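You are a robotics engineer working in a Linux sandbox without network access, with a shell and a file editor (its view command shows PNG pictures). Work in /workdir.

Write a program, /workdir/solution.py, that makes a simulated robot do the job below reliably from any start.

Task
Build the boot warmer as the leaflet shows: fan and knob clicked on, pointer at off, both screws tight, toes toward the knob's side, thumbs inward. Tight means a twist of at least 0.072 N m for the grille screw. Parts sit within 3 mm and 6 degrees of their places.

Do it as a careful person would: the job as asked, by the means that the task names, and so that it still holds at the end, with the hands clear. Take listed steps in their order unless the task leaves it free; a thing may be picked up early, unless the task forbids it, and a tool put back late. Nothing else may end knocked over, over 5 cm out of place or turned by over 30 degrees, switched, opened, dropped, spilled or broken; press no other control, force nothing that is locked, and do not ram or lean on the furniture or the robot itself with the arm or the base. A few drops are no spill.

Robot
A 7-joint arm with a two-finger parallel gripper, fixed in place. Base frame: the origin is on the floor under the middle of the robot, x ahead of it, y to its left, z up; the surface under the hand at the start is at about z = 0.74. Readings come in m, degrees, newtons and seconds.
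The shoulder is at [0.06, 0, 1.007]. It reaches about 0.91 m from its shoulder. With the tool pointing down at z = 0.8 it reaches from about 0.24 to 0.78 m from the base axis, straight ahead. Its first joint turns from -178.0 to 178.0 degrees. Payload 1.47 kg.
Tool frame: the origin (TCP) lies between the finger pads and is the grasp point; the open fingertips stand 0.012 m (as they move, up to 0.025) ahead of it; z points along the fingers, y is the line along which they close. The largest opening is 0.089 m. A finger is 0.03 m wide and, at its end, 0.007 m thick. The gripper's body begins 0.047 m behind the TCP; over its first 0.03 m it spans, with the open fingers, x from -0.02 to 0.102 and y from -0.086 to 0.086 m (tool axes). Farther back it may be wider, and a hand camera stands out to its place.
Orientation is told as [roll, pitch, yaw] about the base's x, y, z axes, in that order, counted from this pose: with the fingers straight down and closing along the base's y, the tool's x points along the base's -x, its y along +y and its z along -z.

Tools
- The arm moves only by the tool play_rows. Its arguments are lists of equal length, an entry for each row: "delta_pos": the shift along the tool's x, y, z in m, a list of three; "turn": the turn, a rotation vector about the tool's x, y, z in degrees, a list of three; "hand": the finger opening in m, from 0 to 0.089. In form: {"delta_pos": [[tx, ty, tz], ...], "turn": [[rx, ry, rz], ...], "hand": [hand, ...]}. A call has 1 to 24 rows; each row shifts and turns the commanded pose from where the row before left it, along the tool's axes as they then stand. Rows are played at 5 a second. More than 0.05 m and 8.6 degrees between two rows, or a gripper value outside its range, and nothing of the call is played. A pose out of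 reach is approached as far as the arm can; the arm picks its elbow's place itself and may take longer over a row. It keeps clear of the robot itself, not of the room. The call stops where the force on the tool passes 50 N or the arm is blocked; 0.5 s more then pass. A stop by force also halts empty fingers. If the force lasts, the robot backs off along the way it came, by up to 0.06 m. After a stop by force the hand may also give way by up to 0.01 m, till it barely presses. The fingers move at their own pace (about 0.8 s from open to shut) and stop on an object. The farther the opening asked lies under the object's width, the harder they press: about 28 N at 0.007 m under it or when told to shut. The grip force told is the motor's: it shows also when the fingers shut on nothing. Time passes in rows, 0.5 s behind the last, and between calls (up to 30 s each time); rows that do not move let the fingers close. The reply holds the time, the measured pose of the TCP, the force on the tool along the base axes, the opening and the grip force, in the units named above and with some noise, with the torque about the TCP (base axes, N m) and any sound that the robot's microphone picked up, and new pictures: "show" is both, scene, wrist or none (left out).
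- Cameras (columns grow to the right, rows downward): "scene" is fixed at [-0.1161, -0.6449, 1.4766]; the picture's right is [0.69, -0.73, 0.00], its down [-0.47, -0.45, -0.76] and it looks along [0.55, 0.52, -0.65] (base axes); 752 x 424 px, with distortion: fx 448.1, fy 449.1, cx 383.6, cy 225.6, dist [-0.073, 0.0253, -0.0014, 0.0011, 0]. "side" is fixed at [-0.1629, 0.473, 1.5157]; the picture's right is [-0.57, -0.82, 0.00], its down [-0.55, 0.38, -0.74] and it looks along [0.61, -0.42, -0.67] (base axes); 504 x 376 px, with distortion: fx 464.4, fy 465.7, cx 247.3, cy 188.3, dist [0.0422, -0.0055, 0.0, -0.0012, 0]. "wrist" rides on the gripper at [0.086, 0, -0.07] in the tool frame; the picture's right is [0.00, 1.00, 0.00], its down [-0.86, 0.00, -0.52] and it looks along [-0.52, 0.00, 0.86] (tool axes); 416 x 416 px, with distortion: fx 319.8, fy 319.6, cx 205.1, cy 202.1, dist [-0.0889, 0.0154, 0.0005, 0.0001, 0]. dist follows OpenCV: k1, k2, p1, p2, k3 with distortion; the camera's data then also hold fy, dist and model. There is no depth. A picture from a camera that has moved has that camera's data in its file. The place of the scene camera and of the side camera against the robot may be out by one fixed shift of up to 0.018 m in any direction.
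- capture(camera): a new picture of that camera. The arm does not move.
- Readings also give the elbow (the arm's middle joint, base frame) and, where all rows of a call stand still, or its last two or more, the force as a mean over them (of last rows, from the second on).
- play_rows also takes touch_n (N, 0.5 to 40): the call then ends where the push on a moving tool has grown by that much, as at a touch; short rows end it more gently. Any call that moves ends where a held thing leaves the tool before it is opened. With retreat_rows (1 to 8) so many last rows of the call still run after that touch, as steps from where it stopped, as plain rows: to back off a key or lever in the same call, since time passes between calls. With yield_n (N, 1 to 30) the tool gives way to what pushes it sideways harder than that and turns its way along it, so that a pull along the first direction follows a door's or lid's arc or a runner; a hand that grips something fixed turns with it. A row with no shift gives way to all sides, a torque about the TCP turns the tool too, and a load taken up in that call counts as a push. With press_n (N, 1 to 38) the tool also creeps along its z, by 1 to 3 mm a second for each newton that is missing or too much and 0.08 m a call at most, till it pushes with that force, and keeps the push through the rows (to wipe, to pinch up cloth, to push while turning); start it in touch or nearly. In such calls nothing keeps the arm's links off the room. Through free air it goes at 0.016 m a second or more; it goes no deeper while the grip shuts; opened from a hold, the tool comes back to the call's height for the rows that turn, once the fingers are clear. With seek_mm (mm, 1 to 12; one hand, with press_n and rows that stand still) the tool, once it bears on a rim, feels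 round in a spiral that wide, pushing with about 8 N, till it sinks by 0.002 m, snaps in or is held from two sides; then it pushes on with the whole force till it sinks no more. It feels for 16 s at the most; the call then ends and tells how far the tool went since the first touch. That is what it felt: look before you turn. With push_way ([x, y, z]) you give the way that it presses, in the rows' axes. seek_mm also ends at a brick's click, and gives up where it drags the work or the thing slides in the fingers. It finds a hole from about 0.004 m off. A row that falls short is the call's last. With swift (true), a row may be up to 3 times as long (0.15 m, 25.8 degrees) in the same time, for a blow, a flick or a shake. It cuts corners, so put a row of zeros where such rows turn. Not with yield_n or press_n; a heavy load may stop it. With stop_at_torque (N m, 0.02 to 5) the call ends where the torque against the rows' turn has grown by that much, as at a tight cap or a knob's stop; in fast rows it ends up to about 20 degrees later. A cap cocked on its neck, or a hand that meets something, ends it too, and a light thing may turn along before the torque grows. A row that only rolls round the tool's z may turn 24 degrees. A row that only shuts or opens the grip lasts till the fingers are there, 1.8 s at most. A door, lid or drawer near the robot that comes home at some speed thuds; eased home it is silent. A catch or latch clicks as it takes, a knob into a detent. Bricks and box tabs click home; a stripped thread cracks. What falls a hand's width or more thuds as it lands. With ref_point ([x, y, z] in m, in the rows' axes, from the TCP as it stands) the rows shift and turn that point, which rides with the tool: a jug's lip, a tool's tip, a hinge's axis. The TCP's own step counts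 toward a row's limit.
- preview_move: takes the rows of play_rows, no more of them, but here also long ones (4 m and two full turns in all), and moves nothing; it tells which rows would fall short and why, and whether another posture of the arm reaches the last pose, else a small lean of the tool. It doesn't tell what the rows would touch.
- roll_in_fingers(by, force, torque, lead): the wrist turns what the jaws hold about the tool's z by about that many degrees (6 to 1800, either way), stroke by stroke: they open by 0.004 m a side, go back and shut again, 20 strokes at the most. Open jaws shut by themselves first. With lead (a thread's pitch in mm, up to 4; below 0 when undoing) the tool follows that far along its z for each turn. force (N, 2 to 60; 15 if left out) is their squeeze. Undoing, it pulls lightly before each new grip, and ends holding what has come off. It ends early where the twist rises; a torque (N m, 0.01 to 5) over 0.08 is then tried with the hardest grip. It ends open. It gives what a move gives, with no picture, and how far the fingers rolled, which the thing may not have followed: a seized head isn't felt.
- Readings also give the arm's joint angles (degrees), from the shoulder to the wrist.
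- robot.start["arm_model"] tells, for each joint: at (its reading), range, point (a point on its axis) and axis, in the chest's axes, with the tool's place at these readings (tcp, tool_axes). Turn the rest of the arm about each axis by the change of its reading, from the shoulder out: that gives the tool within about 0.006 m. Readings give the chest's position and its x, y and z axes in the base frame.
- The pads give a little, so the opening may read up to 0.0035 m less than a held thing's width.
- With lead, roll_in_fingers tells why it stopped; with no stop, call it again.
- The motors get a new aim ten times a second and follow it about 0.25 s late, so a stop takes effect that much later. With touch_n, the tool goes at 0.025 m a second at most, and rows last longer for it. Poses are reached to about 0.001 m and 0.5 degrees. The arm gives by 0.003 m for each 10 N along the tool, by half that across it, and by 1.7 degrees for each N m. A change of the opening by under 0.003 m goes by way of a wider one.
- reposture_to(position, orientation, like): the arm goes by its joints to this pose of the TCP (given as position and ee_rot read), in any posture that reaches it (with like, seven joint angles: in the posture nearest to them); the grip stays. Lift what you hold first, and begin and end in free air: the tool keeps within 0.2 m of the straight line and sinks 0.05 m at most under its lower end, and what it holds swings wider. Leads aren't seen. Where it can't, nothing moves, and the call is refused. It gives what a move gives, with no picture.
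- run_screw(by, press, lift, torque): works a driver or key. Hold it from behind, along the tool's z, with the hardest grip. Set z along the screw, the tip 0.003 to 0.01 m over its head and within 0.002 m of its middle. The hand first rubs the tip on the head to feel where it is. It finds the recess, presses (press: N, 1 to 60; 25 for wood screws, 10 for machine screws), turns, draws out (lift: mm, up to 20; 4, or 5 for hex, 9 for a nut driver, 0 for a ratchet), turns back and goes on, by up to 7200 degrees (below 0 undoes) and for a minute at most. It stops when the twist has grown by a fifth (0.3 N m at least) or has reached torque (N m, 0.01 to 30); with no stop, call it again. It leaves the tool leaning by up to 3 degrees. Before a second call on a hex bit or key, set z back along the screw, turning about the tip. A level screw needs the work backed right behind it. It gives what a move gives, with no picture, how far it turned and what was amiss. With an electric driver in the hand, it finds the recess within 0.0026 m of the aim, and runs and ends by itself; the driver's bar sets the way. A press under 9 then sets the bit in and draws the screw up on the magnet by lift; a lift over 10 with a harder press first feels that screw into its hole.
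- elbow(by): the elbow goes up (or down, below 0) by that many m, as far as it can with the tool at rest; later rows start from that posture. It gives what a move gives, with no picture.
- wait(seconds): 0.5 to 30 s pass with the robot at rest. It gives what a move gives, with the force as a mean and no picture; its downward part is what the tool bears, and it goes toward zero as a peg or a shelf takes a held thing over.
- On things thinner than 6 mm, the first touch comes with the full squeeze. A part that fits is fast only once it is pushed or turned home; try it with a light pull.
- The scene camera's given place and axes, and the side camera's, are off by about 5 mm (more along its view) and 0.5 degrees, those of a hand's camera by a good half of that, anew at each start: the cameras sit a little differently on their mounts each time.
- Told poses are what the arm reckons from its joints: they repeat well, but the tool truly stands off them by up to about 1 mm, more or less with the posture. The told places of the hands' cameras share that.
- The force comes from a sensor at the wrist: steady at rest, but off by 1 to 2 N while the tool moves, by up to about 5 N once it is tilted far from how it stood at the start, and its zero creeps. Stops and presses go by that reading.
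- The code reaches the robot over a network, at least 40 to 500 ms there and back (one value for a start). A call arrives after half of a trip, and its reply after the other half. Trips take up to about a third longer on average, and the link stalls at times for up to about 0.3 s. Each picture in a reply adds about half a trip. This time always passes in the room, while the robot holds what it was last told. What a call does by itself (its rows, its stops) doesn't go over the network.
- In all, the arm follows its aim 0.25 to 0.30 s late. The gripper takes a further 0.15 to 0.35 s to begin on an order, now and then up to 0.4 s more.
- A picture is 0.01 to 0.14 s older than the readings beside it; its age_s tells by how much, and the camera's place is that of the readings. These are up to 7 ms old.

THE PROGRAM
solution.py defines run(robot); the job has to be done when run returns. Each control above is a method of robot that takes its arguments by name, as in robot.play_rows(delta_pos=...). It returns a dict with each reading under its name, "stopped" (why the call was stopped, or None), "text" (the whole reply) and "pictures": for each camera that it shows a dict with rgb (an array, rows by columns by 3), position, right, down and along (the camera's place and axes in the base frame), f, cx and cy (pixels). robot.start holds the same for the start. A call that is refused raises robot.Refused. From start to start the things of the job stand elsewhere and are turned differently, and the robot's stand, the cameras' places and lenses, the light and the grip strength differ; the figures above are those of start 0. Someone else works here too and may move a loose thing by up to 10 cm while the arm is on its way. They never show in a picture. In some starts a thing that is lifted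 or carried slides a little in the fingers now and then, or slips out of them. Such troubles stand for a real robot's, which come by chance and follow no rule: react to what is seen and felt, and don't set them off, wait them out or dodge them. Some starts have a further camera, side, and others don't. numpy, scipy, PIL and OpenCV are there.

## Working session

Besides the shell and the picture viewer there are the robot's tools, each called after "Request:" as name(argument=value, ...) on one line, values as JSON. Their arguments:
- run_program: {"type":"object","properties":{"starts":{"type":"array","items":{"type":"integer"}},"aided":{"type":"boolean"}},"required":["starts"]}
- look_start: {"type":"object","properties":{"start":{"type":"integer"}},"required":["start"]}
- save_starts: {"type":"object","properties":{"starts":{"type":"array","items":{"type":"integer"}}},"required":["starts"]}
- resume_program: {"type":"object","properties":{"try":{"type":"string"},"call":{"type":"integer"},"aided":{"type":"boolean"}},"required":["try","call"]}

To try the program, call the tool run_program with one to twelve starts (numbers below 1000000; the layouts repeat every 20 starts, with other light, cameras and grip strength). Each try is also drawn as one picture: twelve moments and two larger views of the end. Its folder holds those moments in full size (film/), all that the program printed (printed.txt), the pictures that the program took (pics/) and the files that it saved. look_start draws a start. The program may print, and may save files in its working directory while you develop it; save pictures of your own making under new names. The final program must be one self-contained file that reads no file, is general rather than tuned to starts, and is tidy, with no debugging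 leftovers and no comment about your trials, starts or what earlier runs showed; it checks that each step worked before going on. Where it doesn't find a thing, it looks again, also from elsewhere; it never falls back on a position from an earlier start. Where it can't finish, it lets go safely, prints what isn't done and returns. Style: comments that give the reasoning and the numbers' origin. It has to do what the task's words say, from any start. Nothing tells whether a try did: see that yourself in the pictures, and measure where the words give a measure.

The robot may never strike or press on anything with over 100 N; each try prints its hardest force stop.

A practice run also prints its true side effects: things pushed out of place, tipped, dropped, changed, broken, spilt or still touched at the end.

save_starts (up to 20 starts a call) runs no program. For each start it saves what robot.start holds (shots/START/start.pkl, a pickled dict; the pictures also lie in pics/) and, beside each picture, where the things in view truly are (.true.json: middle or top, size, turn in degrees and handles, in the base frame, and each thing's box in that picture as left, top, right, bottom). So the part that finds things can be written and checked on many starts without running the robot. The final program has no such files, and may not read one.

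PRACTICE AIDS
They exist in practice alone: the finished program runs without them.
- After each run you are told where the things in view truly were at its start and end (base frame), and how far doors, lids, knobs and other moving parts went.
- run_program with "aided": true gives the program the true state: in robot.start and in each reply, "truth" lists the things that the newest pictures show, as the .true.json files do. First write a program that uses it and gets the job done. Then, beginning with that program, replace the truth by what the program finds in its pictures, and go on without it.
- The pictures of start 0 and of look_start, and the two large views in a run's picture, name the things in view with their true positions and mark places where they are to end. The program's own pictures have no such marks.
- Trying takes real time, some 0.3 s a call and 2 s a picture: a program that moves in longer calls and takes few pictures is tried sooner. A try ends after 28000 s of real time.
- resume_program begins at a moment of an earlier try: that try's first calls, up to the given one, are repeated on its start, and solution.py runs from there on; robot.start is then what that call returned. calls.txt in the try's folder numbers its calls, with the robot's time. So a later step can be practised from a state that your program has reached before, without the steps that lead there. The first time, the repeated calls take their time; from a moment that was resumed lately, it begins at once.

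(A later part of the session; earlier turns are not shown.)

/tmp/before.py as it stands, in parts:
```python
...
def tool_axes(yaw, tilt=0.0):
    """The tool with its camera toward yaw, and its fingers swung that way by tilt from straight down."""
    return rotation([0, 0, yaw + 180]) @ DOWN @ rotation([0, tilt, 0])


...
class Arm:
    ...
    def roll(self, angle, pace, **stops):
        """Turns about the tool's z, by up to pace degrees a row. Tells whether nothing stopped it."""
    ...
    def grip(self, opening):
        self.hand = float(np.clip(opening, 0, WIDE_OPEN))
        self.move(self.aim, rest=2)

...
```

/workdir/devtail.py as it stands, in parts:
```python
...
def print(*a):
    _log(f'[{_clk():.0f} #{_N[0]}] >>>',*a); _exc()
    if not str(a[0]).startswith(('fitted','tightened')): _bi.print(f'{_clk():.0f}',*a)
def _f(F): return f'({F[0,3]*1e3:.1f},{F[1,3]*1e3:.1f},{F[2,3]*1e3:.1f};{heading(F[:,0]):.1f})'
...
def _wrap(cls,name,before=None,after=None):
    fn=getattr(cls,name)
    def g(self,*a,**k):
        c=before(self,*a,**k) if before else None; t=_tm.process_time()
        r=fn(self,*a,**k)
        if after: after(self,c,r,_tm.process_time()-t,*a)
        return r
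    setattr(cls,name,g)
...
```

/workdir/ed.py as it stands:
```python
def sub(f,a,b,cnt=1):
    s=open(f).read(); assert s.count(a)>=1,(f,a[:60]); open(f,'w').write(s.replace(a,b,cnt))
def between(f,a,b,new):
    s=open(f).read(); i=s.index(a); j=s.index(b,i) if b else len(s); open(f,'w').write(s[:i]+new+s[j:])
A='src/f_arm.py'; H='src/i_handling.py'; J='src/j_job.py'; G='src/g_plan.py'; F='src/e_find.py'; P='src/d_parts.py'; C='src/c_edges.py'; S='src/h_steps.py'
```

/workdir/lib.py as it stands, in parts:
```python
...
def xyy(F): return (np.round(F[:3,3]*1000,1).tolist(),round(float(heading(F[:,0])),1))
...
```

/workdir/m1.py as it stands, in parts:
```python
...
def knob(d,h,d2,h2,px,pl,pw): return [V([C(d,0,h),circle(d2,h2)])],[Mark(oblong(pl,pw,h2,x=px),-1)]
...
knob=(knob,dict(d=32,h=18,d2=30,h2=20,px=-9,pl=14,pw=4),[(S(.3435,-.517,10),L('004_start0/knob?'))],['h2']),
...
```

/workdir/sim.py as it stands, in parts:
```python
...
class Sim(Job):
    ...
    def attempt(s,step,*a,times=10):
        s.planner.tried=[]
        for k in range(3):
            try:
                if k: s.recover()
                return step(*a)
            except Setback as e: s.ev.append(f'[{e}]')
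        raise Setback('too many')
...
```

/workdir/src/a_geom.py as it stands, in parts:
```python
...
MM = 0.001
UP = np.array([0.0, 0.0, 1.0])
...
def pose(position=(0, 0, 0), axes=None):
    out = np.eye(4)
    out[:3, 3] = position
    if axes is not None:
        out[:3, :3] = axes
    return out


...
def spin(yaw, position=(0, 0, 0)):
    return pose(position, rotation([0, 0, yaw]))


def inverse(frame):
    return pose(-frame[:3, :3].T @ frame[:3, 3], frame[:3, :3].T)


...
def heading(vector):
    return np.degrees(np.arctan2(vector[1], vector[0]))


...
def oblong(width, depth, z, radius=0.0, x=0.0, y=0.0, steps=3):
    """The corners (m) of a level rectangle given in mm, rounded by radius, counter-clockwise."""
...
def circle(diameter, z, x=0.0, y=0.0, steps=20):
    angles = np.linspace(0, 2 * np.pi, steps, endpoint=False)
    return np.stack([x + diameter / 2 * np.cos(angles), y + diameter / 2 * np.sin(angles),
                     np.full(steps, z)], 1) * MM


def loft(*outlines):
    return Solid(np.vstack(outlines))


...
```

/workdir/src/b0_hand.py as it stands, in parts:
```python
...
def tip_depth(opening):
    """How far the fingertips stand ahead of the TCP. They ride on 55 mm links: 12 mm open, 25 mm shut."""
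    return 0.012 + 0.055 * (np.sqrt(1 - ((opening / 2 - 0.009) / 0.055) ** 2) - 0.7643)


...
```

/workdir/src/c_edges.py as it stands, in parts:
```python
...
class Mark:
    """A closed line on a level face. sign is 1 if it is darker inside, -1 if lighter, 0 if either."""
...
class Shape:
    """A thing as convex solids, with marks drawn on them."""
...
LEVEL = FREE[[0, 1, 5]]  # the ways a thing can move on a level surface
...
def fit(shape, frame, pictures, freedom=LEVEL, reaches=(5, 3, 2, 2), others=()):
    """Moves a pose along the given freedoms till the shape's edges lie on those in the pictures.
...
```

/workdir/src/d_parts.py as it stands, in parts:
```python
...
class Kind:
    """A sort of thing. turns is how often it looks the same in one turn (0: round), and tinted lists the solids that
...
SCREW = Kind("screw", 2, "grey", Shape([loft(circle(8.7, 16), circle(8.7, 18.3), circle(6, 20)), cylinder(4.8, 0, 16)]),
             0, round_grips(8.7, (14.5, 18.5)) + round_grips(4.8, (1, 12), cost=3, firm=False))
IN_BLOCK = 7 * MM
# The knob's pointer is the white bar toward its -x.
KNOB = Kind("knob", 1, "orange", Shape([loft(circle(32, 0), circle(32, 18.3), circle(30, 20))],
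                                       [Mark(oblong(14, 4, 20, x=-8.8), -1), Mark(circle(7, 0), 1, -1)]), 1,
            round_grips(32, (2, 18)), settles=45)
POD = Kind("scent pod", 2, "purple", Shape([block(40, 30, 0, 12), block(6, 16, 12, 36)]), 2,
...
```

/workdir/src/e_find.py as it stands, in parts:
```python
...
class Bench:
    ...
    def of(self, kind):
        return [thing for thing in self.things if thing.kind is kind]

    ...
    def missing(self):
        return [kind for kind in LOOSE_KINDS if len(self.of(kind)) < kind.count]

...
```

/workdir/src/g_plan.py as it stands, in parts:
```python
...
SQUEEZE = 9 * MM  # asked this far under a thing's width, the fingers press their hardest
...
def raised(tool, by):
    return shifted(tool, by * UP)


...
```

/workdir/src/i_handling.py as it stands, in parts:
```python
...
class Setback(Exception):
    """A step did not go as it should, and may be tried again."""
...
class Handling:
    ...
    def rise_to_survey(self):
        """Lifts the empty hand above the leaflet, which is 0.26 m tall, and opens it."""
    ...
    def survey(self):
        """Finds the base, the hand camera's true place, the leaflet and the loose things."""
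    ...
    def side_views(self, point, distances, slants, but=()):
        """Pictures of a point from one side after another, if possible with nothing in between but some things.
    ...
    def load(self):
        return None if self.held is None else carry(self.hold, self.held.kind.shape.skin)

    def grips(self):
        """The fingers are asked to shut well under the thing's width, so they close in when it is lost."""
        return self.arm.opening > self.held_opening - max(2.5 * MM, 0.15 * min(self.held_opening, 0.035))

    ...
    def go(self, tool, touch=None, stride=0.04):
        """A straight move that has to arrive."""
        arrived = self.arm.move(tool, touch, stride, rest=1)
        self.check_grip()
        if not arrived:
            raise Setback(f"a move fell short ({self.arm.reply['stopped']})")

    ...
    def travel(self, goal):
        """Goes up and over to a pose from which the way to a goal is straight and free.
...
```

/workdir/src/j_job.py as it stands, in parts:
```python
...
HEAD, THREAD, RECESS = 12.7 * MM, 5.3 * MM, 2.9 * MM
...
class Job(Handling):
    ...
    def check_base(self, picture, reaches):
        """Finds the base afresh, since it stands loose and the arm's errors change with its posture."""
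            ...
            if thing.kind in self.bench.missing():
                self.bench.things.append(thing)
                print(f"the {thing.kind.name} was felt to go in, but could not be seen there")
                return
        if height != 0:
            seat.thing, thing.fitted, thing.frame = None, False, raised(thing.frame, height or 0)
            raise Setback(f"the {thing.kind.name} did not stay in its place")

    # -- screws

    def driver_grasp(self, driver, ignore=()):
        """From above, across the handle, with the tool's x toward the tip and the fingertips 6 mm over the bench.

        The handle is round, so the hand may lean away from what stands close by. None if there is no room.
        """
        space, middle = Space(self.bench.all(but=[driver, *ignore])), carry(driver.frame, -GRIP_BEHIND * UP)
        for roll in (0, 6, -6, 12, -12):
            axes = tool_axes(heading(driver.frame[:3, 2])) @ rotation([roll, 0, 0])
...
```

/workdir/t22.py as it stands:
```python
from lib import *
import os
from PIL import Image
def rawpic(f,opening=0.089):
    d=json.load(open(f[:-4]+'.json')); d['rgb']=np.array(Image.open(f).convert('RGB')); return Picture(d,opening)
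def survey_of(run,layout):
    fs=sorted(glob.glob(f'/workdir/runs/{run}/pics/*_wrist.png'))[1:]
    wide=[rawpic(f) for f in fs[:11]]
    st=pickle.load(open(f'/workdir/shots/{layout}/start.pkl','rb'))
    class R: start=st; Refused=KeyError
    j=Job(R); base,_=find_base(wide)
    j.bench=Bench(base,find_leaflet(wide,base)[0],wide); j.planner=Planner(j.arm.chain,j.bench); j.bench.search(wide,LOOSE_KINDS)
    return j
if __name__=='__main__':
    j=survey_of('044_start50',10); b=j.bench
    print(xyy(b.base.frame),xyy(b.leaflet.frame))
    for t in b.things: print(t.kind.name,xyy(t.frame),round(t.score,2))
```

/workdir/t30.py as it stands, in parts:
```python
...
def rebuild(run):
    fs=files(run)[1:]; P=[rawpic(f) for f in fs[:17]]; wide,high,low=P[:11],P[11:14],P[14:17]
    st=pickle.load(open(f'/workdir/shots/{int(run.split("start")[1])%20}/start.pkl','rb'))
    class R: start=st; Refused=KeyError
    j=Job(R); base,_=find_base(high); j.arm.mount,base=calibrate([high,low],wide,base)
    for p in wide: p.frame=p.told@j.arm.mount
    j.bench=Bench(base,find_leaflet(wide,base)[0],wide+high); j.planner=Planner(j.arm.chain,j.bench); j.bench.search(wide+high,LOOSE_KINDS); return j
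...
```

```bash
cd /workdir && cat build.py; python3 - <<'EOF'
import pickle
S=pickle.load(open('/workdir/runs/048_start71/at0000.p','rb')); print(S.keys()); print({k:(v if k in('done','screws','hand') else type(v)) for k,v in S.items()}); print(S['state'].keys(), S['state']['mount'].round(4), [(n,f) for n,F,f in S['state']['things']]); print(S['start'].keys())
EOF
sed -n 60,100p devtail.py | cut -c1-260; cat t30.py | head -30 | cut -c1-260; ls src
```

```text
import glob,sys
src='\n\n'.join(open(f).read().strip('\n')+'\n' for f in sorted(glob.glob('/workdir/src/*.py')))
if 'final' not in sys.argv: src+=open('/workdir/devtail.py').read()
for a in sys.argv[1:]:
    if a.endswith('.py'): src+=open(a).read()
open('/workdir/solution.py','w').write(src); compile(src,'solution.py','exec'); print(len(src.split('\n')),'lines')
dict_keys(['state', 'bare', 'top', 'homes', 'start'])
{'state': <class 'dict'>, 'bare': <class 'numpy.ndarray'>, 'top': <class 'numpy.ndarray'>, 'homes': <class 'dict'>, 'start': <class 'dict'>}
dict_keys(['mount', 'base', 'leaflet', 'things']) [[ 1.     -0.0026  0.0048 -0.0014]
 [ 0.0025  1.      0.0063  0.0023]
 [-0.0048 -0.0063  1.      0.0035]
 [ 0.      0.      0.      1.    ]] [('boot nozzle', False), ('boot nozzle', False), ('glove nozzle', False), ('glove nozzle', False), ('screwdriver', False), ('filter pad', False), ('drip collar', False), ('drip collar', False), ('scent pod', False), ('scent pod', False), ('knob', False), ('boot tube', False), ('boot tube', False), ('grille', False), ('fan wheel', False), ('glove tube', False), ('glove tube', False), ('wooden block', False), ('screw', False), ('screw', False)]
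dict_keys(['stopped', 'text', 'clock', 'position', 'ee_rot', 'force', 'torque', 'opening', 'gripper_force', 'joint angles', 'elbow', 'chest position', 'chest axes', 'arm_model'])
_wrap(Job,'press_home',None,lambda s,c,r,t,seat,home,short:_log(f'   press {r} left {(s.arm.tool[2,3]-home[2,3])*1e3:.1f} short {short*1e3:.0f}'))
_wrap(Job,'find_mouth',None,lambda s,c,r,t,seat,*a:seat.mouth and _log('   mouth',np.round(r*1e3,1).tolist()))
_E=[]
_go0=Handling.go
def _go1(s,tool,*a,**k):
    _go0(s,tool,*a,**k)
    if s.held: _E.append(np.round(((s.arm.tool@s.hold)[:2,3]-(tool@s.hold)[:2,3])*1e3,1).tolist())
Handling.go=_go1
_wrap(Job,'enter',lambda *a:_E.clear(),lambda s,c,r,t,seat,rim:_log(f'   enter {r} at {(s.arm.tool[2,3]-rim[2,3])*1e3:.1f}',_E,np.round(((s.arm.tool@s.hold)[:2,3]-(rim@s.hold)[:2,3])*1e3,1).tolist()))
_wrap(Job,'follow_driver',None,lambda s,c,r,t,*a:_log('   driver lean',r[0],'G',round(r[1]*1e3),f'cpu {t:.1f}'))
_wrap(Bench,'review',lambda s,p,target=None:{t:t.frame for t in s.things},lambda s,c,r,t,p,*a:_log('   review',[f'{x.kind.name} {x.score:.2f} {gap_between(F,x.frame)[0]*1e3:.1f}mm {gap_between(F,x.frame)[1]:.0f}d' for x,F in c.items() if x.frame is not F],'GON
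_wrap(Bench,'search',lambda s,*a,**k:list(s.things),lambda s,c,r,t,*a:_log('   search',[k.name for k in a[1]] if len(a[1])<9 else 'all',a[2:],[f'{x.kind.name} {x.score:.2f} {_f(x.frame)}'+('' if x.kind is DRIVER or abs(x.frame[2,2])>.99 else ' FALLEN') for x i
_wrap(Bench,'sightings',None,lambda s,c,r,t,kind,pics,*a:a or _log('   sightings',kind.name,f'p{pics[0].n}-{pics[-1].n}',[f'{x.score:.2f} {np.round(x.middle*1e3).astype(int).tolist()}' for x in r[0][:2]],f'cpu {t:.0f}'))
def _ex(s,c,r,t,thing,pics):
    tt=next(filter(None,(_true(p,thing.kind,thing.frame) for p in pics)),None)
    _log('   examine',thing.kind.name,f'p{pics[0].n}-{pics[-1].n}' if pics else '',f'{thing.score:.2f}',np.round(thing.middle*1e3).astype(int).tolist(),'lean',round(thing.lean),'down',np.round(-thing.frame[2,:3],2).tolist(),'TRUE',tt and (np.round((np.array(tt
    _pk.dump(dict(kind=thing.kind.name,before=c,after=thing.frame,ns=[p.n for p in pics]),open(f'ex{_N[1]:03d}.p','wb'))
_wrap(Bench,'examine',lambda s,thing,pics:thing.frame,_ex)
def _sit(s,c,r,t,thing):
    tt=_true(_P[0],thing.kind,thing.frame)
    _log('   sitting',thing.kind.name,r if r is None else round(r*1e3,1),f'pics {_N[1]-c} p{_N[1]} cpu {t:.1f}',tt and (np.round((np.array(tt['centre'])-thing.middle)*1e3,1).tolist(),round(wrap(tt['yaw']-heading(thing.frame[:,0]),360/(thing.kind.turns or 360))
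_wrap(Job,'sitting',lambda s,*a:_N[1],_sit)
def _snap(s,*a,**k):
    b=s.bench
    _pk.dump(dict(state=_state(s),bare=b.bare,top=b.top.corners,homes={k.name:v for k,v in s.homes.items()},call=_N[0],aim=s.arm.aim,hand=s.arm.hand,start={k:v for k,v in s.robot.start.items() if k!='pictures'},done=[x.thing is not None for x in s.seats],screw
    _log(f'[{_clk():.0f}] ==== call {_N[0]}',a[0].__name__,[x.kind.name for x in a[1:]])
_wrap(Job,'attempt',_snap); _wrap(Handling,'survey',None,_mount)
_init=Job.__init__
def _in(s,r): _J[0]=s; _init(s,r)
Job.__init__=_in
_run=run
def run(robot):
    try: _run(_R(robot))
    except Exception: _log(_tb.format_exc()); raise
_wrap(Job,'feel',None,lambda s,c,r,t,spot,top,o:_log(f'   FEEL',o,'at',np.round((inverse(s.tip_over(spot,0))@s.arm.tool@s.hold@[0,0,SHAFT,1])[:2]*1e3,1).tolist(),f'h {r*1e3:.1f} top {top*1e3:.1f}'))
_wrap(Job,'turn_screw',None,lambda s,c,r,t,left:_log(f'   STROKE left {left*1e3:.1f} tight {r} at',np.round((s.tip()-[*s.loose_screws[0].frame[:2,3],0])*1e3,1).tolist()))
_wrap(Job,'set_driver_straight',None,lambda s,c,r,t:_log(f'   GAUGE G {(s.hold[2,3]-GRIP_BEHIND)*1e3:.1f}'))
from t22 import *
def files(run): return sorted(glob.glob(f'/workdir/runs/{run}/pics/*_wrist.png'),key=lambda f:int(os.path.basename(f).split('_')[0]))
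def num(f): return int(os.path.basename(f).split('_')[0])
def rebuild(run):
    fs=files(run)[1:]; P=[rawpic(f) for f in fs[:17]]; wide,high,low=P[:11],P[11:14],P[14:17]
    st=pickle.load(open(f'/workdir/shots/{int(run.split("start")[1])%20}/start.pkl','rb'))
    class R: start=st; Refused=KeyError
    j=Job(R); base,_=find_base(high); j.arm.mount,base=calibrate([high,low],wide,base)
    for p in wide: p.frame=p.told@j.arm.mount
    j.bench=Bench(base,find_leaflet(wide,base)[0],wide+high); j.planner=Planner(j.arm.chain,j.bench); j.bench.search(wide+high,LOOSE_KINDS); return j
def load71():
    if not os.path.exists('/tmp/s71.p'):
        j=rebuild('048_start71'); b=j.bench
        pickle.dump(dict(state=dict(mount=j.arm.mount,base=b.base.frame,leaflet=b.leaflet.frame,things=[(t.kind.name,t.frame,False) for t in b.things]),bare=b.bare,top=b.top.corners,homes={},start={k:v for k,v in j.robot.start.items() if k!='pictures'}),open('
    j=job_at('048_start71',0); b=j.bench
    b.things=[t for t in b.things if t.kind not in (FAN,FILTER,GRILLE) and not (t.kind is SCREW and t.frame[0,3]<0.73)]
    g=min(b.of(GLOVE),key=lambda t:t.frame[1,3]); g.frame=spin(-115,[0.632,-0.075,TABLE])
    for s in j.seats[:3]: t=Thing(s.kind,b.base.frame@s.frame); t.fitted=True; s.thing=t; b.things.append(t)
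    def pics(*ns):
        out=[rawpic(f'runs/048_start71/pics/{n:03d}_wrist.png') for n in ns]
        for p in out: p.frame=p.told@j.arm.mount
        return out
    return j,pics
if __name__=='__main__':
    j,pics=load71(); b=j.bench; print([k.name for k in b.missing()])
    P=pics(326,329,332); j.check_base(P[0],(6,4,3,2)); t0=time.time(); found,masks=b.sightings(SCREW,P); print(time.time()-t0)
    for t in found[:14]: print(np.round(carry(inverse(b.base.frame),t.middle)*1e3),round(t.lean),round(t.score,2),end='; ')
    mont([np.hstack([gam(p.rgb,.8)[...,::-1]*(0.4+0.6*m[...,None]),np.dstack([p.likeness('grey')*255]*3)]).astype(np.uint8) for p,m in list(zip(P,masks))[:2]],2,'v/a.png',[0,1])
a_geom.py
b0_hand.py
c_edges.py
d_parts.py
e_find.py
f_arm.py
g_plan.py
h_steps.py
i_handling.py
j_job.py
```

```bash
cd /workdir && cat ed.py && python3 - <<'EOF'
from ed import *
sub(P if 'parts' in P else 'src/d_parts.py','''# The knob's pointer is the white bar toward its -x.
KNOB = Kind("knob", 1, "orange", Shape([loft(circle(32, 0), circle(32, 18.3), circle(30, 20))],
                                       [Mark(oblong(14, 4, 20, x=-8.8), -1), Mark(circle(7, 0), 1, -1)]), 1,
''','''POINTER = Mark(oblong(14, 4, 20, x=-8.8), -1)  # the white bar on the knob, toward its -x
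KNOB = Kind("knob", 1, "orange", Shape([loft(circle(32, 0), circle(32, 18.3), circle(30, 20))],
                                       [POINTER, Mark(circle(7, 0), 1, -1)]), 1,
''')
sub(J,'''    # -- screws
''','''    # -- the knob

    def pointer_error(self, knob):
        """By how many degrees the fitted knob's pointer is seen to be turned from OFF."""
        for picture in self.side_views(knob.middle, (0.15, 0.2), (15, 0), [knob]):
            self.check_base(picture, (6, 4, 3, 2))
            found, share = max((fit(POINTER, knob.frame @ spin(turn), [picture], LEVEL, (4, 3, 2)) for turn in range(0, 360, 10)),
                               key=lambda found: found[1])
            if share > 0.6:
                return heading((inverse(knob.frame) @ found)[:3, 0])
        raise Setback("the knob's pointer was not seen")

    def set_pointer(self, knob):
        """The round knob may turn as it is pushed on. It is turned back till it is within half of the 6 degrees allowed."""
        width = knob.kind.grips[0].width
        while abs(error := self.pointer_error(knob)) > 3:
            # The pads close along the base's length, clear of the grille, and end 5 mm over the base.
            tool = pose(knob.frame[:3, 3] + (tip_depth(width) + 5 * MM) * UP, tool_axes(heading(knob.frame[:3, 1])))
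            self.arm.grip(width + 12 * MM)
            self.travel(raised(tool, 0.03))
            self.go(raised(tool, 0.03))
            self.go(tool, touch=4)
            self.arm.grip(width - SQUEEZE)
            turned_back = self.arm.roll(error, 1.5, stop_at_torque=0.2)  # the tool's z points down
            self.arm.grip(width + 12 * MM)
            self.go(raised(self.arm.aim, 0.03))
            if not turned_back:
                raise Setback("the knob did not turn")

    # -- screws
''')
EOF
cat > t43.py <<'EOF'
from t30 import *
import zlib,base64
run='049_start71'
j=rebuild(run); b=j.bench; print([k.name for k in b.missing()])
for s in j.seats[:6]:
    t=[t for t in b.of(s.kind) if not t.fitted][0]; t.frame=b.base.frame@s.frame; t.fitted=True; s.thing=t
    if s.kind is SCREW: t.frame=raised(t.frame,-THREAD)
p=rawpic(f'runs/{run}/pics/1068_wrist.png',0.038); p.frame=p.told@j.arm.mount
print(j.check_base(p,(10,6,4,3,2)),xyy(b.base.frame)); knob=j.seats[5].thing
t0=time.time(); R=[fit(POINTER, knob.frame @ spin(turn), [p], LEVEL, (4, 3, 2)) for turn in range(0, 360, 10)]; print(time.time()-t0)
print([(round(heading((inverse(knob.frame)@f)[:3,0]),1),round(s,2)) for f,s in sorted(R,key=lambda r:-r[1])[:8]])
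S=dict(state=dict(mount=j.arm.mount,base=b.base.frame,leaflet=b.leaflet.frame,things=[(t.kind.name,t.frame,t.fitted) for t in b.things]),bare=b.bare,top=b.top.corners,homes={},start={k:v for k,v in j.robot.start.items() if k!='pictures'},aim=p.tool,hand=0.038,done=[s.thing is not None for s in j.seats],screws=0)
pickle.dump(S,open(f'runs/{run}/at0961.p','wb')); open(f'runs/{run}/log.txt','w').write(f'      #961 play p{p.tool[:3,3].round(4).tolist()}\n')
EOF
python3 build.py final >/dev/null; head -20 lib.py | cut -c1-200; python3 t43.py
```

```text
def sub(f,a,b,cnt=1):
    s=open(f).read(); assert s.count(a)>=1,(f,a[:60]); open(f,'w').write(s.replace(a,b,cnt))
def between(f,a,b,new):
    s=open(f).read(); i=s.index(a); j=s.index(b,i) if b else len(s); open(f,'w').write(s[:i]+new+s[j:])
A='src/f_arm.py'; H='src/i_handling.py'; J='src/j_job.py'; G='src/g_plan.py'; F='src/e_find.py'; P='src/d_parts.py'; C='src/c_edges.py'; S='src/h_steps.py'
import sys,glob,pickle,json,time
for _f in sorted(glob.glob('/workdir/src/*.py')): exec(compile(open(_f).read(),_f,'exec'))
from mont import mont,gam
def cam_in_tool(st):
    m=st['arm_model']; A=np.array(st['chest axes']).T
    T=pose(A@m['tcp']+st['chest position'],Rotation.from_matrix(A@np.array(m['tool_axes']).T).as_matrix())
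    return inverse(T)@Picture(st['pictures']['wrist']).told
CIT=cam_in_tool(pickle.load(open('/workdir/shots/0/start.pkl','rb')))
def load(f,mount=np.eye(4)):
    o=pickle.load(open(f,'rb')); p=Picture(o['pictures']['wrist'],o.get('arm',{}).get('opening',0.089))
    p.frame=p.told@mount; p.truth=o.get('truth',[]); return p
def overlay(p,shape,frame,size=280,g=0.75,others=(),half=None):
    c=p.project(carry(frame,shape.middle)); u=p.project(carry(frame,shape.corners)); h=half or max(18,np.abs(u-c).max()*1.15); k=size/2/h
    im=cv2.warpAffine(gam(p.rgb,g)[...,::-1].copy(),np.array([[k,0,size/2-k*c[0]],[0,k,size/2-k*c[1]]]),(size,size),flags=cv2.INTER_CUBIC)
    e=Edges(p,shape,frame,2,others)
    for q,w,o in zip(p.project(carry(frame,e.points)),e.weights,e.offsets):
        cv2.circle(im,tuple(((q-c)*k*8+size*4).astype(int)),8,(0,255,0) if abs(o)<.7 and w>.3 else (0,0,255),-1,cv2.LINE_AA,3)
    return im
def draw(p,shapes,g=0.8):
    im=gam(p.rgb,g)[...,::-1].copy()
[]
True ([539.5, 258.6, 795.0], -45.6)
0.08666372299194336
[(np.float64(-9.7), np.float64(1.0)), (np.float64(-9.9), np.float64(1.0)), (np.float64(-9.9), np.float64(1.0)), (np.float64(-9.9), np.float64(1.0)), (np.float64(22.9), np.float64(0.41)), (np.float64(27.3), np.float64(0.32)), (np.float64(32.7), np.float64(0.32)), (np.float64(-71.5), np.float64(0.32))]
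```

```bash
cd /workdir && python3 - <<'EOF'
from ed import *
between(J,'    def set_pointer(self, knob):','    # -- screws','''    def set_pointer(self, knob):
        """The round knob may turn as it is pushed on. It is turned back till it is within half of the 6 degrees allowed."""
        width = knob.kind.grips[0].width
        for _ in range(4):
            error = self.pointer_error(knob)
            if abs(error) < 3:
                return
            # The pads close along the base's length, clear of the grille, and end 5 mm over the base.
            tool = pose(knob.frame[:3, 3] + (tip_depth(width) + 5 * MM) * UP, tool_axes(heading(knob.frame[:3, 1])))
            self.arm.grip(width + 12 * MM)
            self.travel(raised(tool, 0.03))
            self.go(raised(tool, 0.03))
            self.go(tool, touch=4)
            self.arm.grip(width - SQUEEZE)
            self.arm.roll(error, 1, stop_at_torque=0.2)  # the tool's z points down
            self.arm.grip(width + 12 * MM)
            self.go(raised(self.arm.aim, 0.03))
        raise Setback("the knob's pointer did not come to OFF")

''')
EOF
cat > x_knob.py <<'EOF'

_wrap(Job,'pointer_error',None,lambda s,c,r,t,*a:print('pointer',round(r,1),'base',_f(s.bench.base.frame)))
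def _go_on(j):
    j.set_pointer(j.seats[5].thing)
EOF
python3 res.py 049_start71:961 x_knob.py
```

```text
2711 lines
049_start71 resume from call 961
```

Request:
resume_program(try="049_start71", call=961)

```text
start 71: the program crashed; ended at 1649 s after 14 calls; force stops 0; side effects: none; picture: runs/050_start71/film.png
truly, at the start (base frame, m): filter pad middle [0.682, 0.083, 0.748], turned 43.0 degrees; fan grille middle [0.9, 0.094, 0.752], turned -147.0 degrees; scent pod middle [0.335, 0.141, 0.758], turned 32.0 degrees; boot tube middle [0.324, 0.466, 0.795], turned -136.0 degrees; drip collar middle [0.414, 0.428, 0.746], turned -160.0 degrees; boot nozzle middle [0.414, 0.547, 0.77], turned 148.0 degrees; glove tube middle [0.086, 0.543, 0.772], turned 110.0 degrees; glove nozzle middle [0.799, 0.021, 0.775], turned -104.0 degrees; scent pod middle [0.253, 0.25, 0.758], turned -171.0 degrees; boot tube middle [0.29, 0.413, 0.795], turned 31.0 degrees; drip collar middle [0.245, 0.524, 0.746], turned -151.0 degrees; boot nozzle middle [0.167, 0.417, 0.77], turned -28.0 degrees; glove tube middle [0.254, 0.365, 0.772], turned 56.0 degrees; glove nozzle middle [0.777, 0.192, 0.775], turned -131.0 degrees; fan wheel middle [0.593, 0.052, 0.752], turned 131.0 degrees; grille screw middle [0.747, 0.111, 0.75], turned -119.0 degrees
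truly, at the end (base frame, m): filter pad middle [0.589, 0.308, 0.795], turned -47.0 degrees; fan grille middle [0.841, 0.109, 0.752], turned -147.0 degrees; scent pod middle [0.335, 0.141, 0.758], turned 32.0 degrees; boot tube middle [0.324, 0.466, 0.795], turned -136.0 degrees; drip collar middle [0.414, 0.428, 0.746], turned -160.0 degrees; boot nozzle middle [0.414, 0.547, 0.77], turned 148.0 degrees; glove tube middle [0.086, 0.543, 0.772], turned 110.0 degrees; glove nozzle middle [0.632, -0.078, 0.775], turned -115.0 degrees; scent pod middle [0.253, 0.25, 0.758], turned -171.0 degrees; boot tube middle [0.29, 0.413, 0.795], turned 31.0 degrees; drip collar middle [0.245, 0.524, 0.746], turned -151.0 degrees; boot nozzle middle [0.167, 0.417, 0.77], turned -28.0 degrees; glove tube middle [0.254, 0.365, 0.772], turned 56.0 degrees; glove nozzle middle [0.777, 0.192, 0.775], turned -131.0 degrees; fan wheel middle [0.589, 0.307, 0.772], turned 74.0 degrees; timer knob middle [0.49, 0.206, 0.75], turned -20.0 degrees
Traceback (most recent call last):
  File "solution.py", line 2705, in run
    try: _go_on(_load(robot))
         ~~~~~~^^^^^^^^^^^^^^
  File "solution.py", line 2710, in _go_on
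    j.set_pointer(j.seats[5].thing)
    ~~~~~~~~~~~~~^^^^^^^^^^^^^^^^^^
  File "solution.py", line 2296, in set_pointer
    error = self.pointer_error(knob)
  File "solution.py", line 2641, in g
    r=fn(self,*a,**k)
  File "solution.py", line 2290, in pointer_error
    raise Setback("the knob's pointer was not seen")
<run_path>.Setback: the knob's pointer was not seen
```

```bash
cd /workdir && cat > x_knob.py <<'EOF'

_wrap(Job,'pointer_error',None,lambda s,c,r,t,*a:print('pointer',round(r,1),'base',_f(s.bench.base.frame)))
_wrap(Arm,'roll',None,lambda s,c,r,t,*a:print('roll',round(a[0],1),r,s.reply['torque'],s.reply['force'],s.reply['stopped'],s.heard[-60:]))
def _build(self):
    self.survey(); seat=self.seats[5]; true=seat.frame
    skew=[10,-10,5,-20][int(round(self.bench.base.frame[1,3]*10))%4]
    seat.frame=true@spin(skew); print('skew',skew)
    self.attempt(self.fit_part,seat,times=3)
    seat.thing.frame=self.bench.base.frame@true
    self.attempt(self.set_pointer,seat.thing,times=1)
    self.rise_to_survey()
Job.build=_build
Job.give_up=lambda s:None
EOF
python3 build.py x_knob.py; python3 - <<'EOF'
import pickle
L=pickle.load(open('/workdir/layouts.p','rb'))
print({k:int(round(L[k]['base'][1,3]*10))%4 for k in range(20)})
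EOF
```

```text
2700 lines
{0: 3, 1: 3, 2: 0, 3: 1, 4: 0, 5: 3, 6: 2, 7: 0, 8: 0, 9: 0, 10: 0, 11: 3, 12: 3, 13: 0, 14: 3, 15: 3, 16: 0, 17: 0, 18: 0, 19: 3}
```

Request:
run_program(starts=[3,4,5,14], aided=true)

```text
start 3: the program ran to its end; ended at 165 s after 103 calls; force stops 0; side effects: none; picture: runs/051_start3/film.png
truly, at the start (base frame, m): filter pad middle [0.548, -0.13, 0.748], turned -169.0 degrees; fan grille middle [0.689, -0.313, 0.752], turned -85.0 degrees; scent pod middle [0.373, 0.272, 0.758], turned 170.0 degrees; boot tube middle [0.726, 0.295, 0.795], turned -167.0 degrees; drip collar middle [0.405, 0.507, 0.746], turned 64.0 degrees; boot nozzle middle [0.466, 0.307, 0.77], turned 170.0 degrees; glove tube middle [0.395, 0.356, 0.772], turned -158.0 degrees; glove nozzle middle [0.351, -0.086, 0.775], turned 159.0 degrees; scent pod middle [0.305, 0.361, 0.758], turned -77.0 degrees; boot tube middle [0.508, 0.466, 0.795], turned -139.0 degrees; drip collar middle [0.633, 0.484, 0.746], turned -13.0 degrees; boot nozzle middle [0.586, 0.354, 0.77], turned 99.0 degrees; glove tube middle [0.659, 0.258, 0.772], turned 120.0 degrees; glove nozzle middle [0.401, -0.327, 0.775], turned -32.0 degrees; fan wheel middle [0.638, -0.117, 0.752], turned -71.0 degrees; grille screw middle [0.457, -0.109, 0.75], turned -69.0 degrees
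truly, at the end (base frame, m): filter pad middle [0.548, -0.13, 0.748], turned -169.0 degrees; fan grille middle [0.689, -0.313, 0.752], turned -85.0 degrees; scent pod middle [0.373, 0.272, 0.758], turned 170.0 degrees; boot tube middle [0.726, 0.295, 0.795], turned -167.0 degrees; drip collar middle [0.405, 0.507, 0.746], turned 64.0 degrees; boot nozzle middle [0.466, 0.307, 0.77], turned 170.0 degrees; glove tube middle [0.395, 0.356, 0.772], turned -158.0 degrees; glove nozzle middle [0.351, -0.086, 0.775], turned 159.0 degrees; scent pod middle [0.305, 0.361, 0.758], turned -77.0 degrees; boot tube middle [0.508, 0.466, 0.795], turned -139.0 degrees; drip collar middle [0.633, 0.484, 0.746], turned -13.0 degrees; boot nozzle middle [0.586, 0.354, 0.77], turned 99.0 degrees; glove tube middle [0.659, 0.258, 0.772], turned 120.0 degrees; glove nozzle middle [0.401, -0.327, 0.775], turned -32.0 degrees; fan wheel middle [0.638, -0.117, 0.752], turned -71.0 degrees; grille screw middle [0.457, -0.109, 0.75], turned -69.0 degrees
72 skew -10
137 pointer -12.1 base (513.8,99.5,795.0;-90.1)
152 roll -12.1 True [-0.02, -0.02, 0.0] [-0.1, 0.1, 0.2] None heard: snapheard: pop
161 pointer -1.2 base (513.8,99.4,795.0;-90.1)

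start 4: the program ran to its end; ended at 154 s after 103 calls; force stops 0; side effects: none; picture: runs/051_start4/film.png
truly, at the start (base frame, m): filter pad middle [0.456, -0.461, 0.748], turned 126.0 degrees; fan grille middle [0.688, -0.421, 0.752], turned -66.0 degrees; scent pod middle [0.377, 0.137, 0.758], turned -104.0 degrees; boot tube middle [0.664, 0.105, 0.795], turned 44.0 degrees; drip collar middle [0.543, 0.203, 0.746], turned -78.0 degrees; boot nozzle middle [0.377, 0.394, 0.77], turned 84.0 degrees; glove tube middle [0.615, 0.46, 0.772], turned -46.0 degrees; glove nozzle middle [0.63, -0.317, 0.775], turned -75.0 degrees; scent pod middle [0.332, 0.206, 0.758], turned 132.0 degrees; boot tube middle [0.465, 0.28, 0.795], turned 79.0 degrees; drip collar middle [0.724, 0.373, 0.746], turned -156.0 degrees; boot nozzle middle [0.467, 0.376, 0.77], turned -177.0 degrees; glove tube middle [0.562, 0.403, 0.772], turned -39.0 degrees; glove nozzle middle [0.626, -0.228, 0.775], turned -100.0 degrees; fan wheel middle [0.34, -0.316, 0.752], turned 142.0 degrees; grille screw middle [0.461, -0.169, 0.75], turned -82.0 degrees
truly, at the end (base frame, m): filter pad middle [0.456, -0.461, 0.748], turned 126.0 degrees; fan grille middle [0.688, -0.421, 0.752], turned -66.0 degrees; scent pod middle [0.377, 0.137, 0.758], turned -104.0 degrees; boot tube middle [0.664, 0.105, 0.795], turned 44.0 degrees; drip collar middle [0.543, 0.203, 0.746], turned -78.0 degrees; boot nozzle middle [0.377, 0.394, 0.77], turned 84.0 degrees; glove tube middle [0.615, 0.46, 0.772], turned -46.0 degrees; glove nozzle middle [0.63, -0.317, 0.775], turned -75.0 degrees; scent pod middle [0.332, 0.206, 0.758], turned 132.0 degrees; boot tube middle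 [0.465, 0.28, 0.795], turned 79.0 degrees; drip collar middle [0.724, 0.373, 0.746], turned -156.0 degrees; boot nozzle middle [0.467, 0.376, 0.77], turned -177.0 degrees; glove tube middle [0.562, 0.403, 0.772], turned -39.0 degrees; glove nozzle middle [0.626, -0.228, 0.775], turned -100.0 degrees; fan wheel middle [0.34, -0.316, 0.752], turned 142.0 degrees; grille screw middle [0.461, -0.169, 0.75], turned -82.0 degrees
66 skew 10
130 pointer 8.8 base (514.3,-0.6,795.0;-89.8)
141 roll 8.8 True [0.02, 0.03, 0.01] [-1.4, 2.1, 0.4] None heard: snapheard: pop
149 pointer 1.4 base (514.0,-0.6,795.0;-89.8)

start 5: the program ran to its end; ended at 214 s after 154 calls; force stops 0; side effects: none; picture: runs/051_start5/film.png
truly, at the start (base frame, m): filter pad middle [0.569, -0.297, 0.748], turned 1.0 degrees; fan grille middle [0.461, -0.312, 0.752], turned -96.0 degrees; scent pod middle [0.331, -0.253, 0.758], turned -24.0 degrees; boot tube middle [0.658, 0.135, 0.795], turned -40.0 degrees; drip collar middle [0.452, 0.121, 0.746], turned -102.0 degrees; boot nozzle middle [0.672, -0.101, 0.77], turned -166.0 degrees; glove tube middle [0.545, 0.126, 0.772], turned 55.0 degrees; glove nozzle middle [0.548, -0.639, 0.775], turned -38.0 degrees; scent pod middle [0.342, 0.057, 0.758], turned -60.0 degrees; boot tube middle [0.435, 0.38, 0.795], turned 176.0 degrees; drip collar middle [0.419, 0.247, 0.746], turned 67.0 degrees; boot nozzle middle [0.503, 0.229, 0.77], turned 180.0 degrees; glove tube middle [0.315, 0.154, 0.772], turned 29.0 degrees; glove nozzle middle [0.586, -0.494, 0.775], turned -24.0 degrees; fan wheel middle [0.342, -0.506, 0.752], turned 29.0 degrees; grille screw middle [0.621, -0.382, 0.75], turned -36.0 degrees
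truly, at the end (base frame, m): filter pad middle [0.569, -0.297, 0.748], turned 1.0 degrees; fan grille middle [0.461, -0.312, 0.752], turned -96.0 degrees; scent pod middle [0.331, -0.253, 0.758], turned -24.0 degrees; boot tube middle [0.658, 0.135, 0.795], turned -40.0 degrees; drip collar middle [0.452, 0.121, 0.746], turned -102.0 degrees; boot nozzle middle [0.672, -0.101, 0.77], turned -166.0 degrees; glove tube middle [0.545, 0.126, 0.772], turned 55.0 degrees; glove nozzle middle [0.548, -0.639, 0.775], turned -38.0 degrees; scent pod middle [0.342, 0.057, 0.758], turned -60.0 degrees; boot tube middle [0.435, 0.38, 0.795], turned 176.0 degrees; drip collar middle [0.419, 0.247, 0.746], turned 67.0 degrees; boot nozzle middle [0.503, 0.229, 0.77], turned 180.0 degrees; glove tube middle [0.315, 0.154, 0.772], turned 29.0 degrees; glove nozzle middle [0.586, -0.494, 0.775], turned -24.0 degrees; fan wheel middle [0.342, -0.506, 0.752], turned 29.0 degrees; timer knob middle [0.449, -0.1, 0.807], turned -89.0 degrees
64 skew -20
188 pointer -16.7 base (513.7,-99.6,795.0;-90.0)
202 roll -16.7 True [0.02, 0.04, 0.0] [0.3, -0.3, -0.1] None heard: snapheard: pop
210 pointer 0.3 base (513.5,-99.8,795.0;-90.0)

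start 14: the program ran to its end; ended at 228 s after 159 calls; force stops 0; side effects: none; picture: runs/051_start14/film.png
truly, at the start (base frame, m): filter pad middle [0.421, -0.345, 0.748], turned -2.0 degrees; fan grille middle [0.799, -0.375, 0.752], turned -147.0 degrees; scent pod middle [0.451, 0.185, 0.758], turned 91.0 degrees; boot tube middle [0.652, 0.219, 0.795], turned 148.0 degrees; drip collar middle [0.525, 0.109, 0.746], turned -85.0 degrees; boot nozzle middle [0.595, 0.12, 0.77], turned 1.0 degrees; glove tube middle [0.469, 0.31, 0.772], turned 122.0 degrees; glove nozzle middle [0.525, -0.483, 0.775], turned -128.0 degrees; scent pod middle [0.51, 0.176, 0.758], turned 159.0 degrees; boot tube middle [0.447, 0.097, 0.795], turned 51.0 degrees; drip collar middle [0.745, 0.339, 0.746], turned 153.0 degrees; boot nozzle middle [0.692, 0.13, 0.77], turned -143.0 degrees; glove tube middle [0.76, -0.004, 0.772], turned 177.0 degrees; glove nozzle middle [0.7, -0.385, 0.775], turned -54.0 degrees; fan wheel middle [0.442, -0.25, 0.752], turned 2.0 degrees; grille screw middle [0.538, -0.383, 0.75], turned -142.0 degrees
truly, at the end (base frame, m): filter pad middle [0.421, -0.345, 0.748], turned -2.0 degrees; fan grille middle [0.799, -0.375, 0.752], turned -147.0 degrees; scent pod middle [0.451, 0.185, 0.758], turned 91.0 degrees; boot tube middle [0.652, 0.219, 0.795], turned 148.0 degrees; drip collar middle [0.525, 0.109, 0.746], turned -85.0 degrees; boot nozzle middle [0.595, 0.12, 0.77], turned 1.0 degrees; glove tube middle [0.469, 0.31, 0.772], turned 122.0 degrees; glove nozzle middle [0.525, -0.483, 0.775], turned -128.0 degrees; scent pod middle [0.51, 0.176, 0.758], turned 159.0 degrees; boot tube middle [0.447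, 0.097, 0.795], turned 51.0 degrees; drip collar middle [0.745, 0.339, 0.746], turned 153.0 degrees; boot nozzle middle [0.692, 0.13, 0.77], turned -143.0 degrees; glove tube middle [0.76, -0.004, 0.772], turned 177.0 degrees; glove nozzle middle [0.7, -0.385, 0.775], turned -54.0 degrees; fan wheel middle [0.442, -0.25, 0.752], turned 2.0 degrees; timer knob middle [0.549, -0.1, 0.805], turned -88.0 degrees
66 skew -20
201 pointer -19.6 base (614.5,-98.8,795.0;-89.9)
216 roll -19.6 True [-0.04, 0.02, 0.01] [-1.6, -1.7, 0.2] None heard: snapheard: pop
224 pointer 1.1 base (614.6,-98.7,795.0;-89.9)
```

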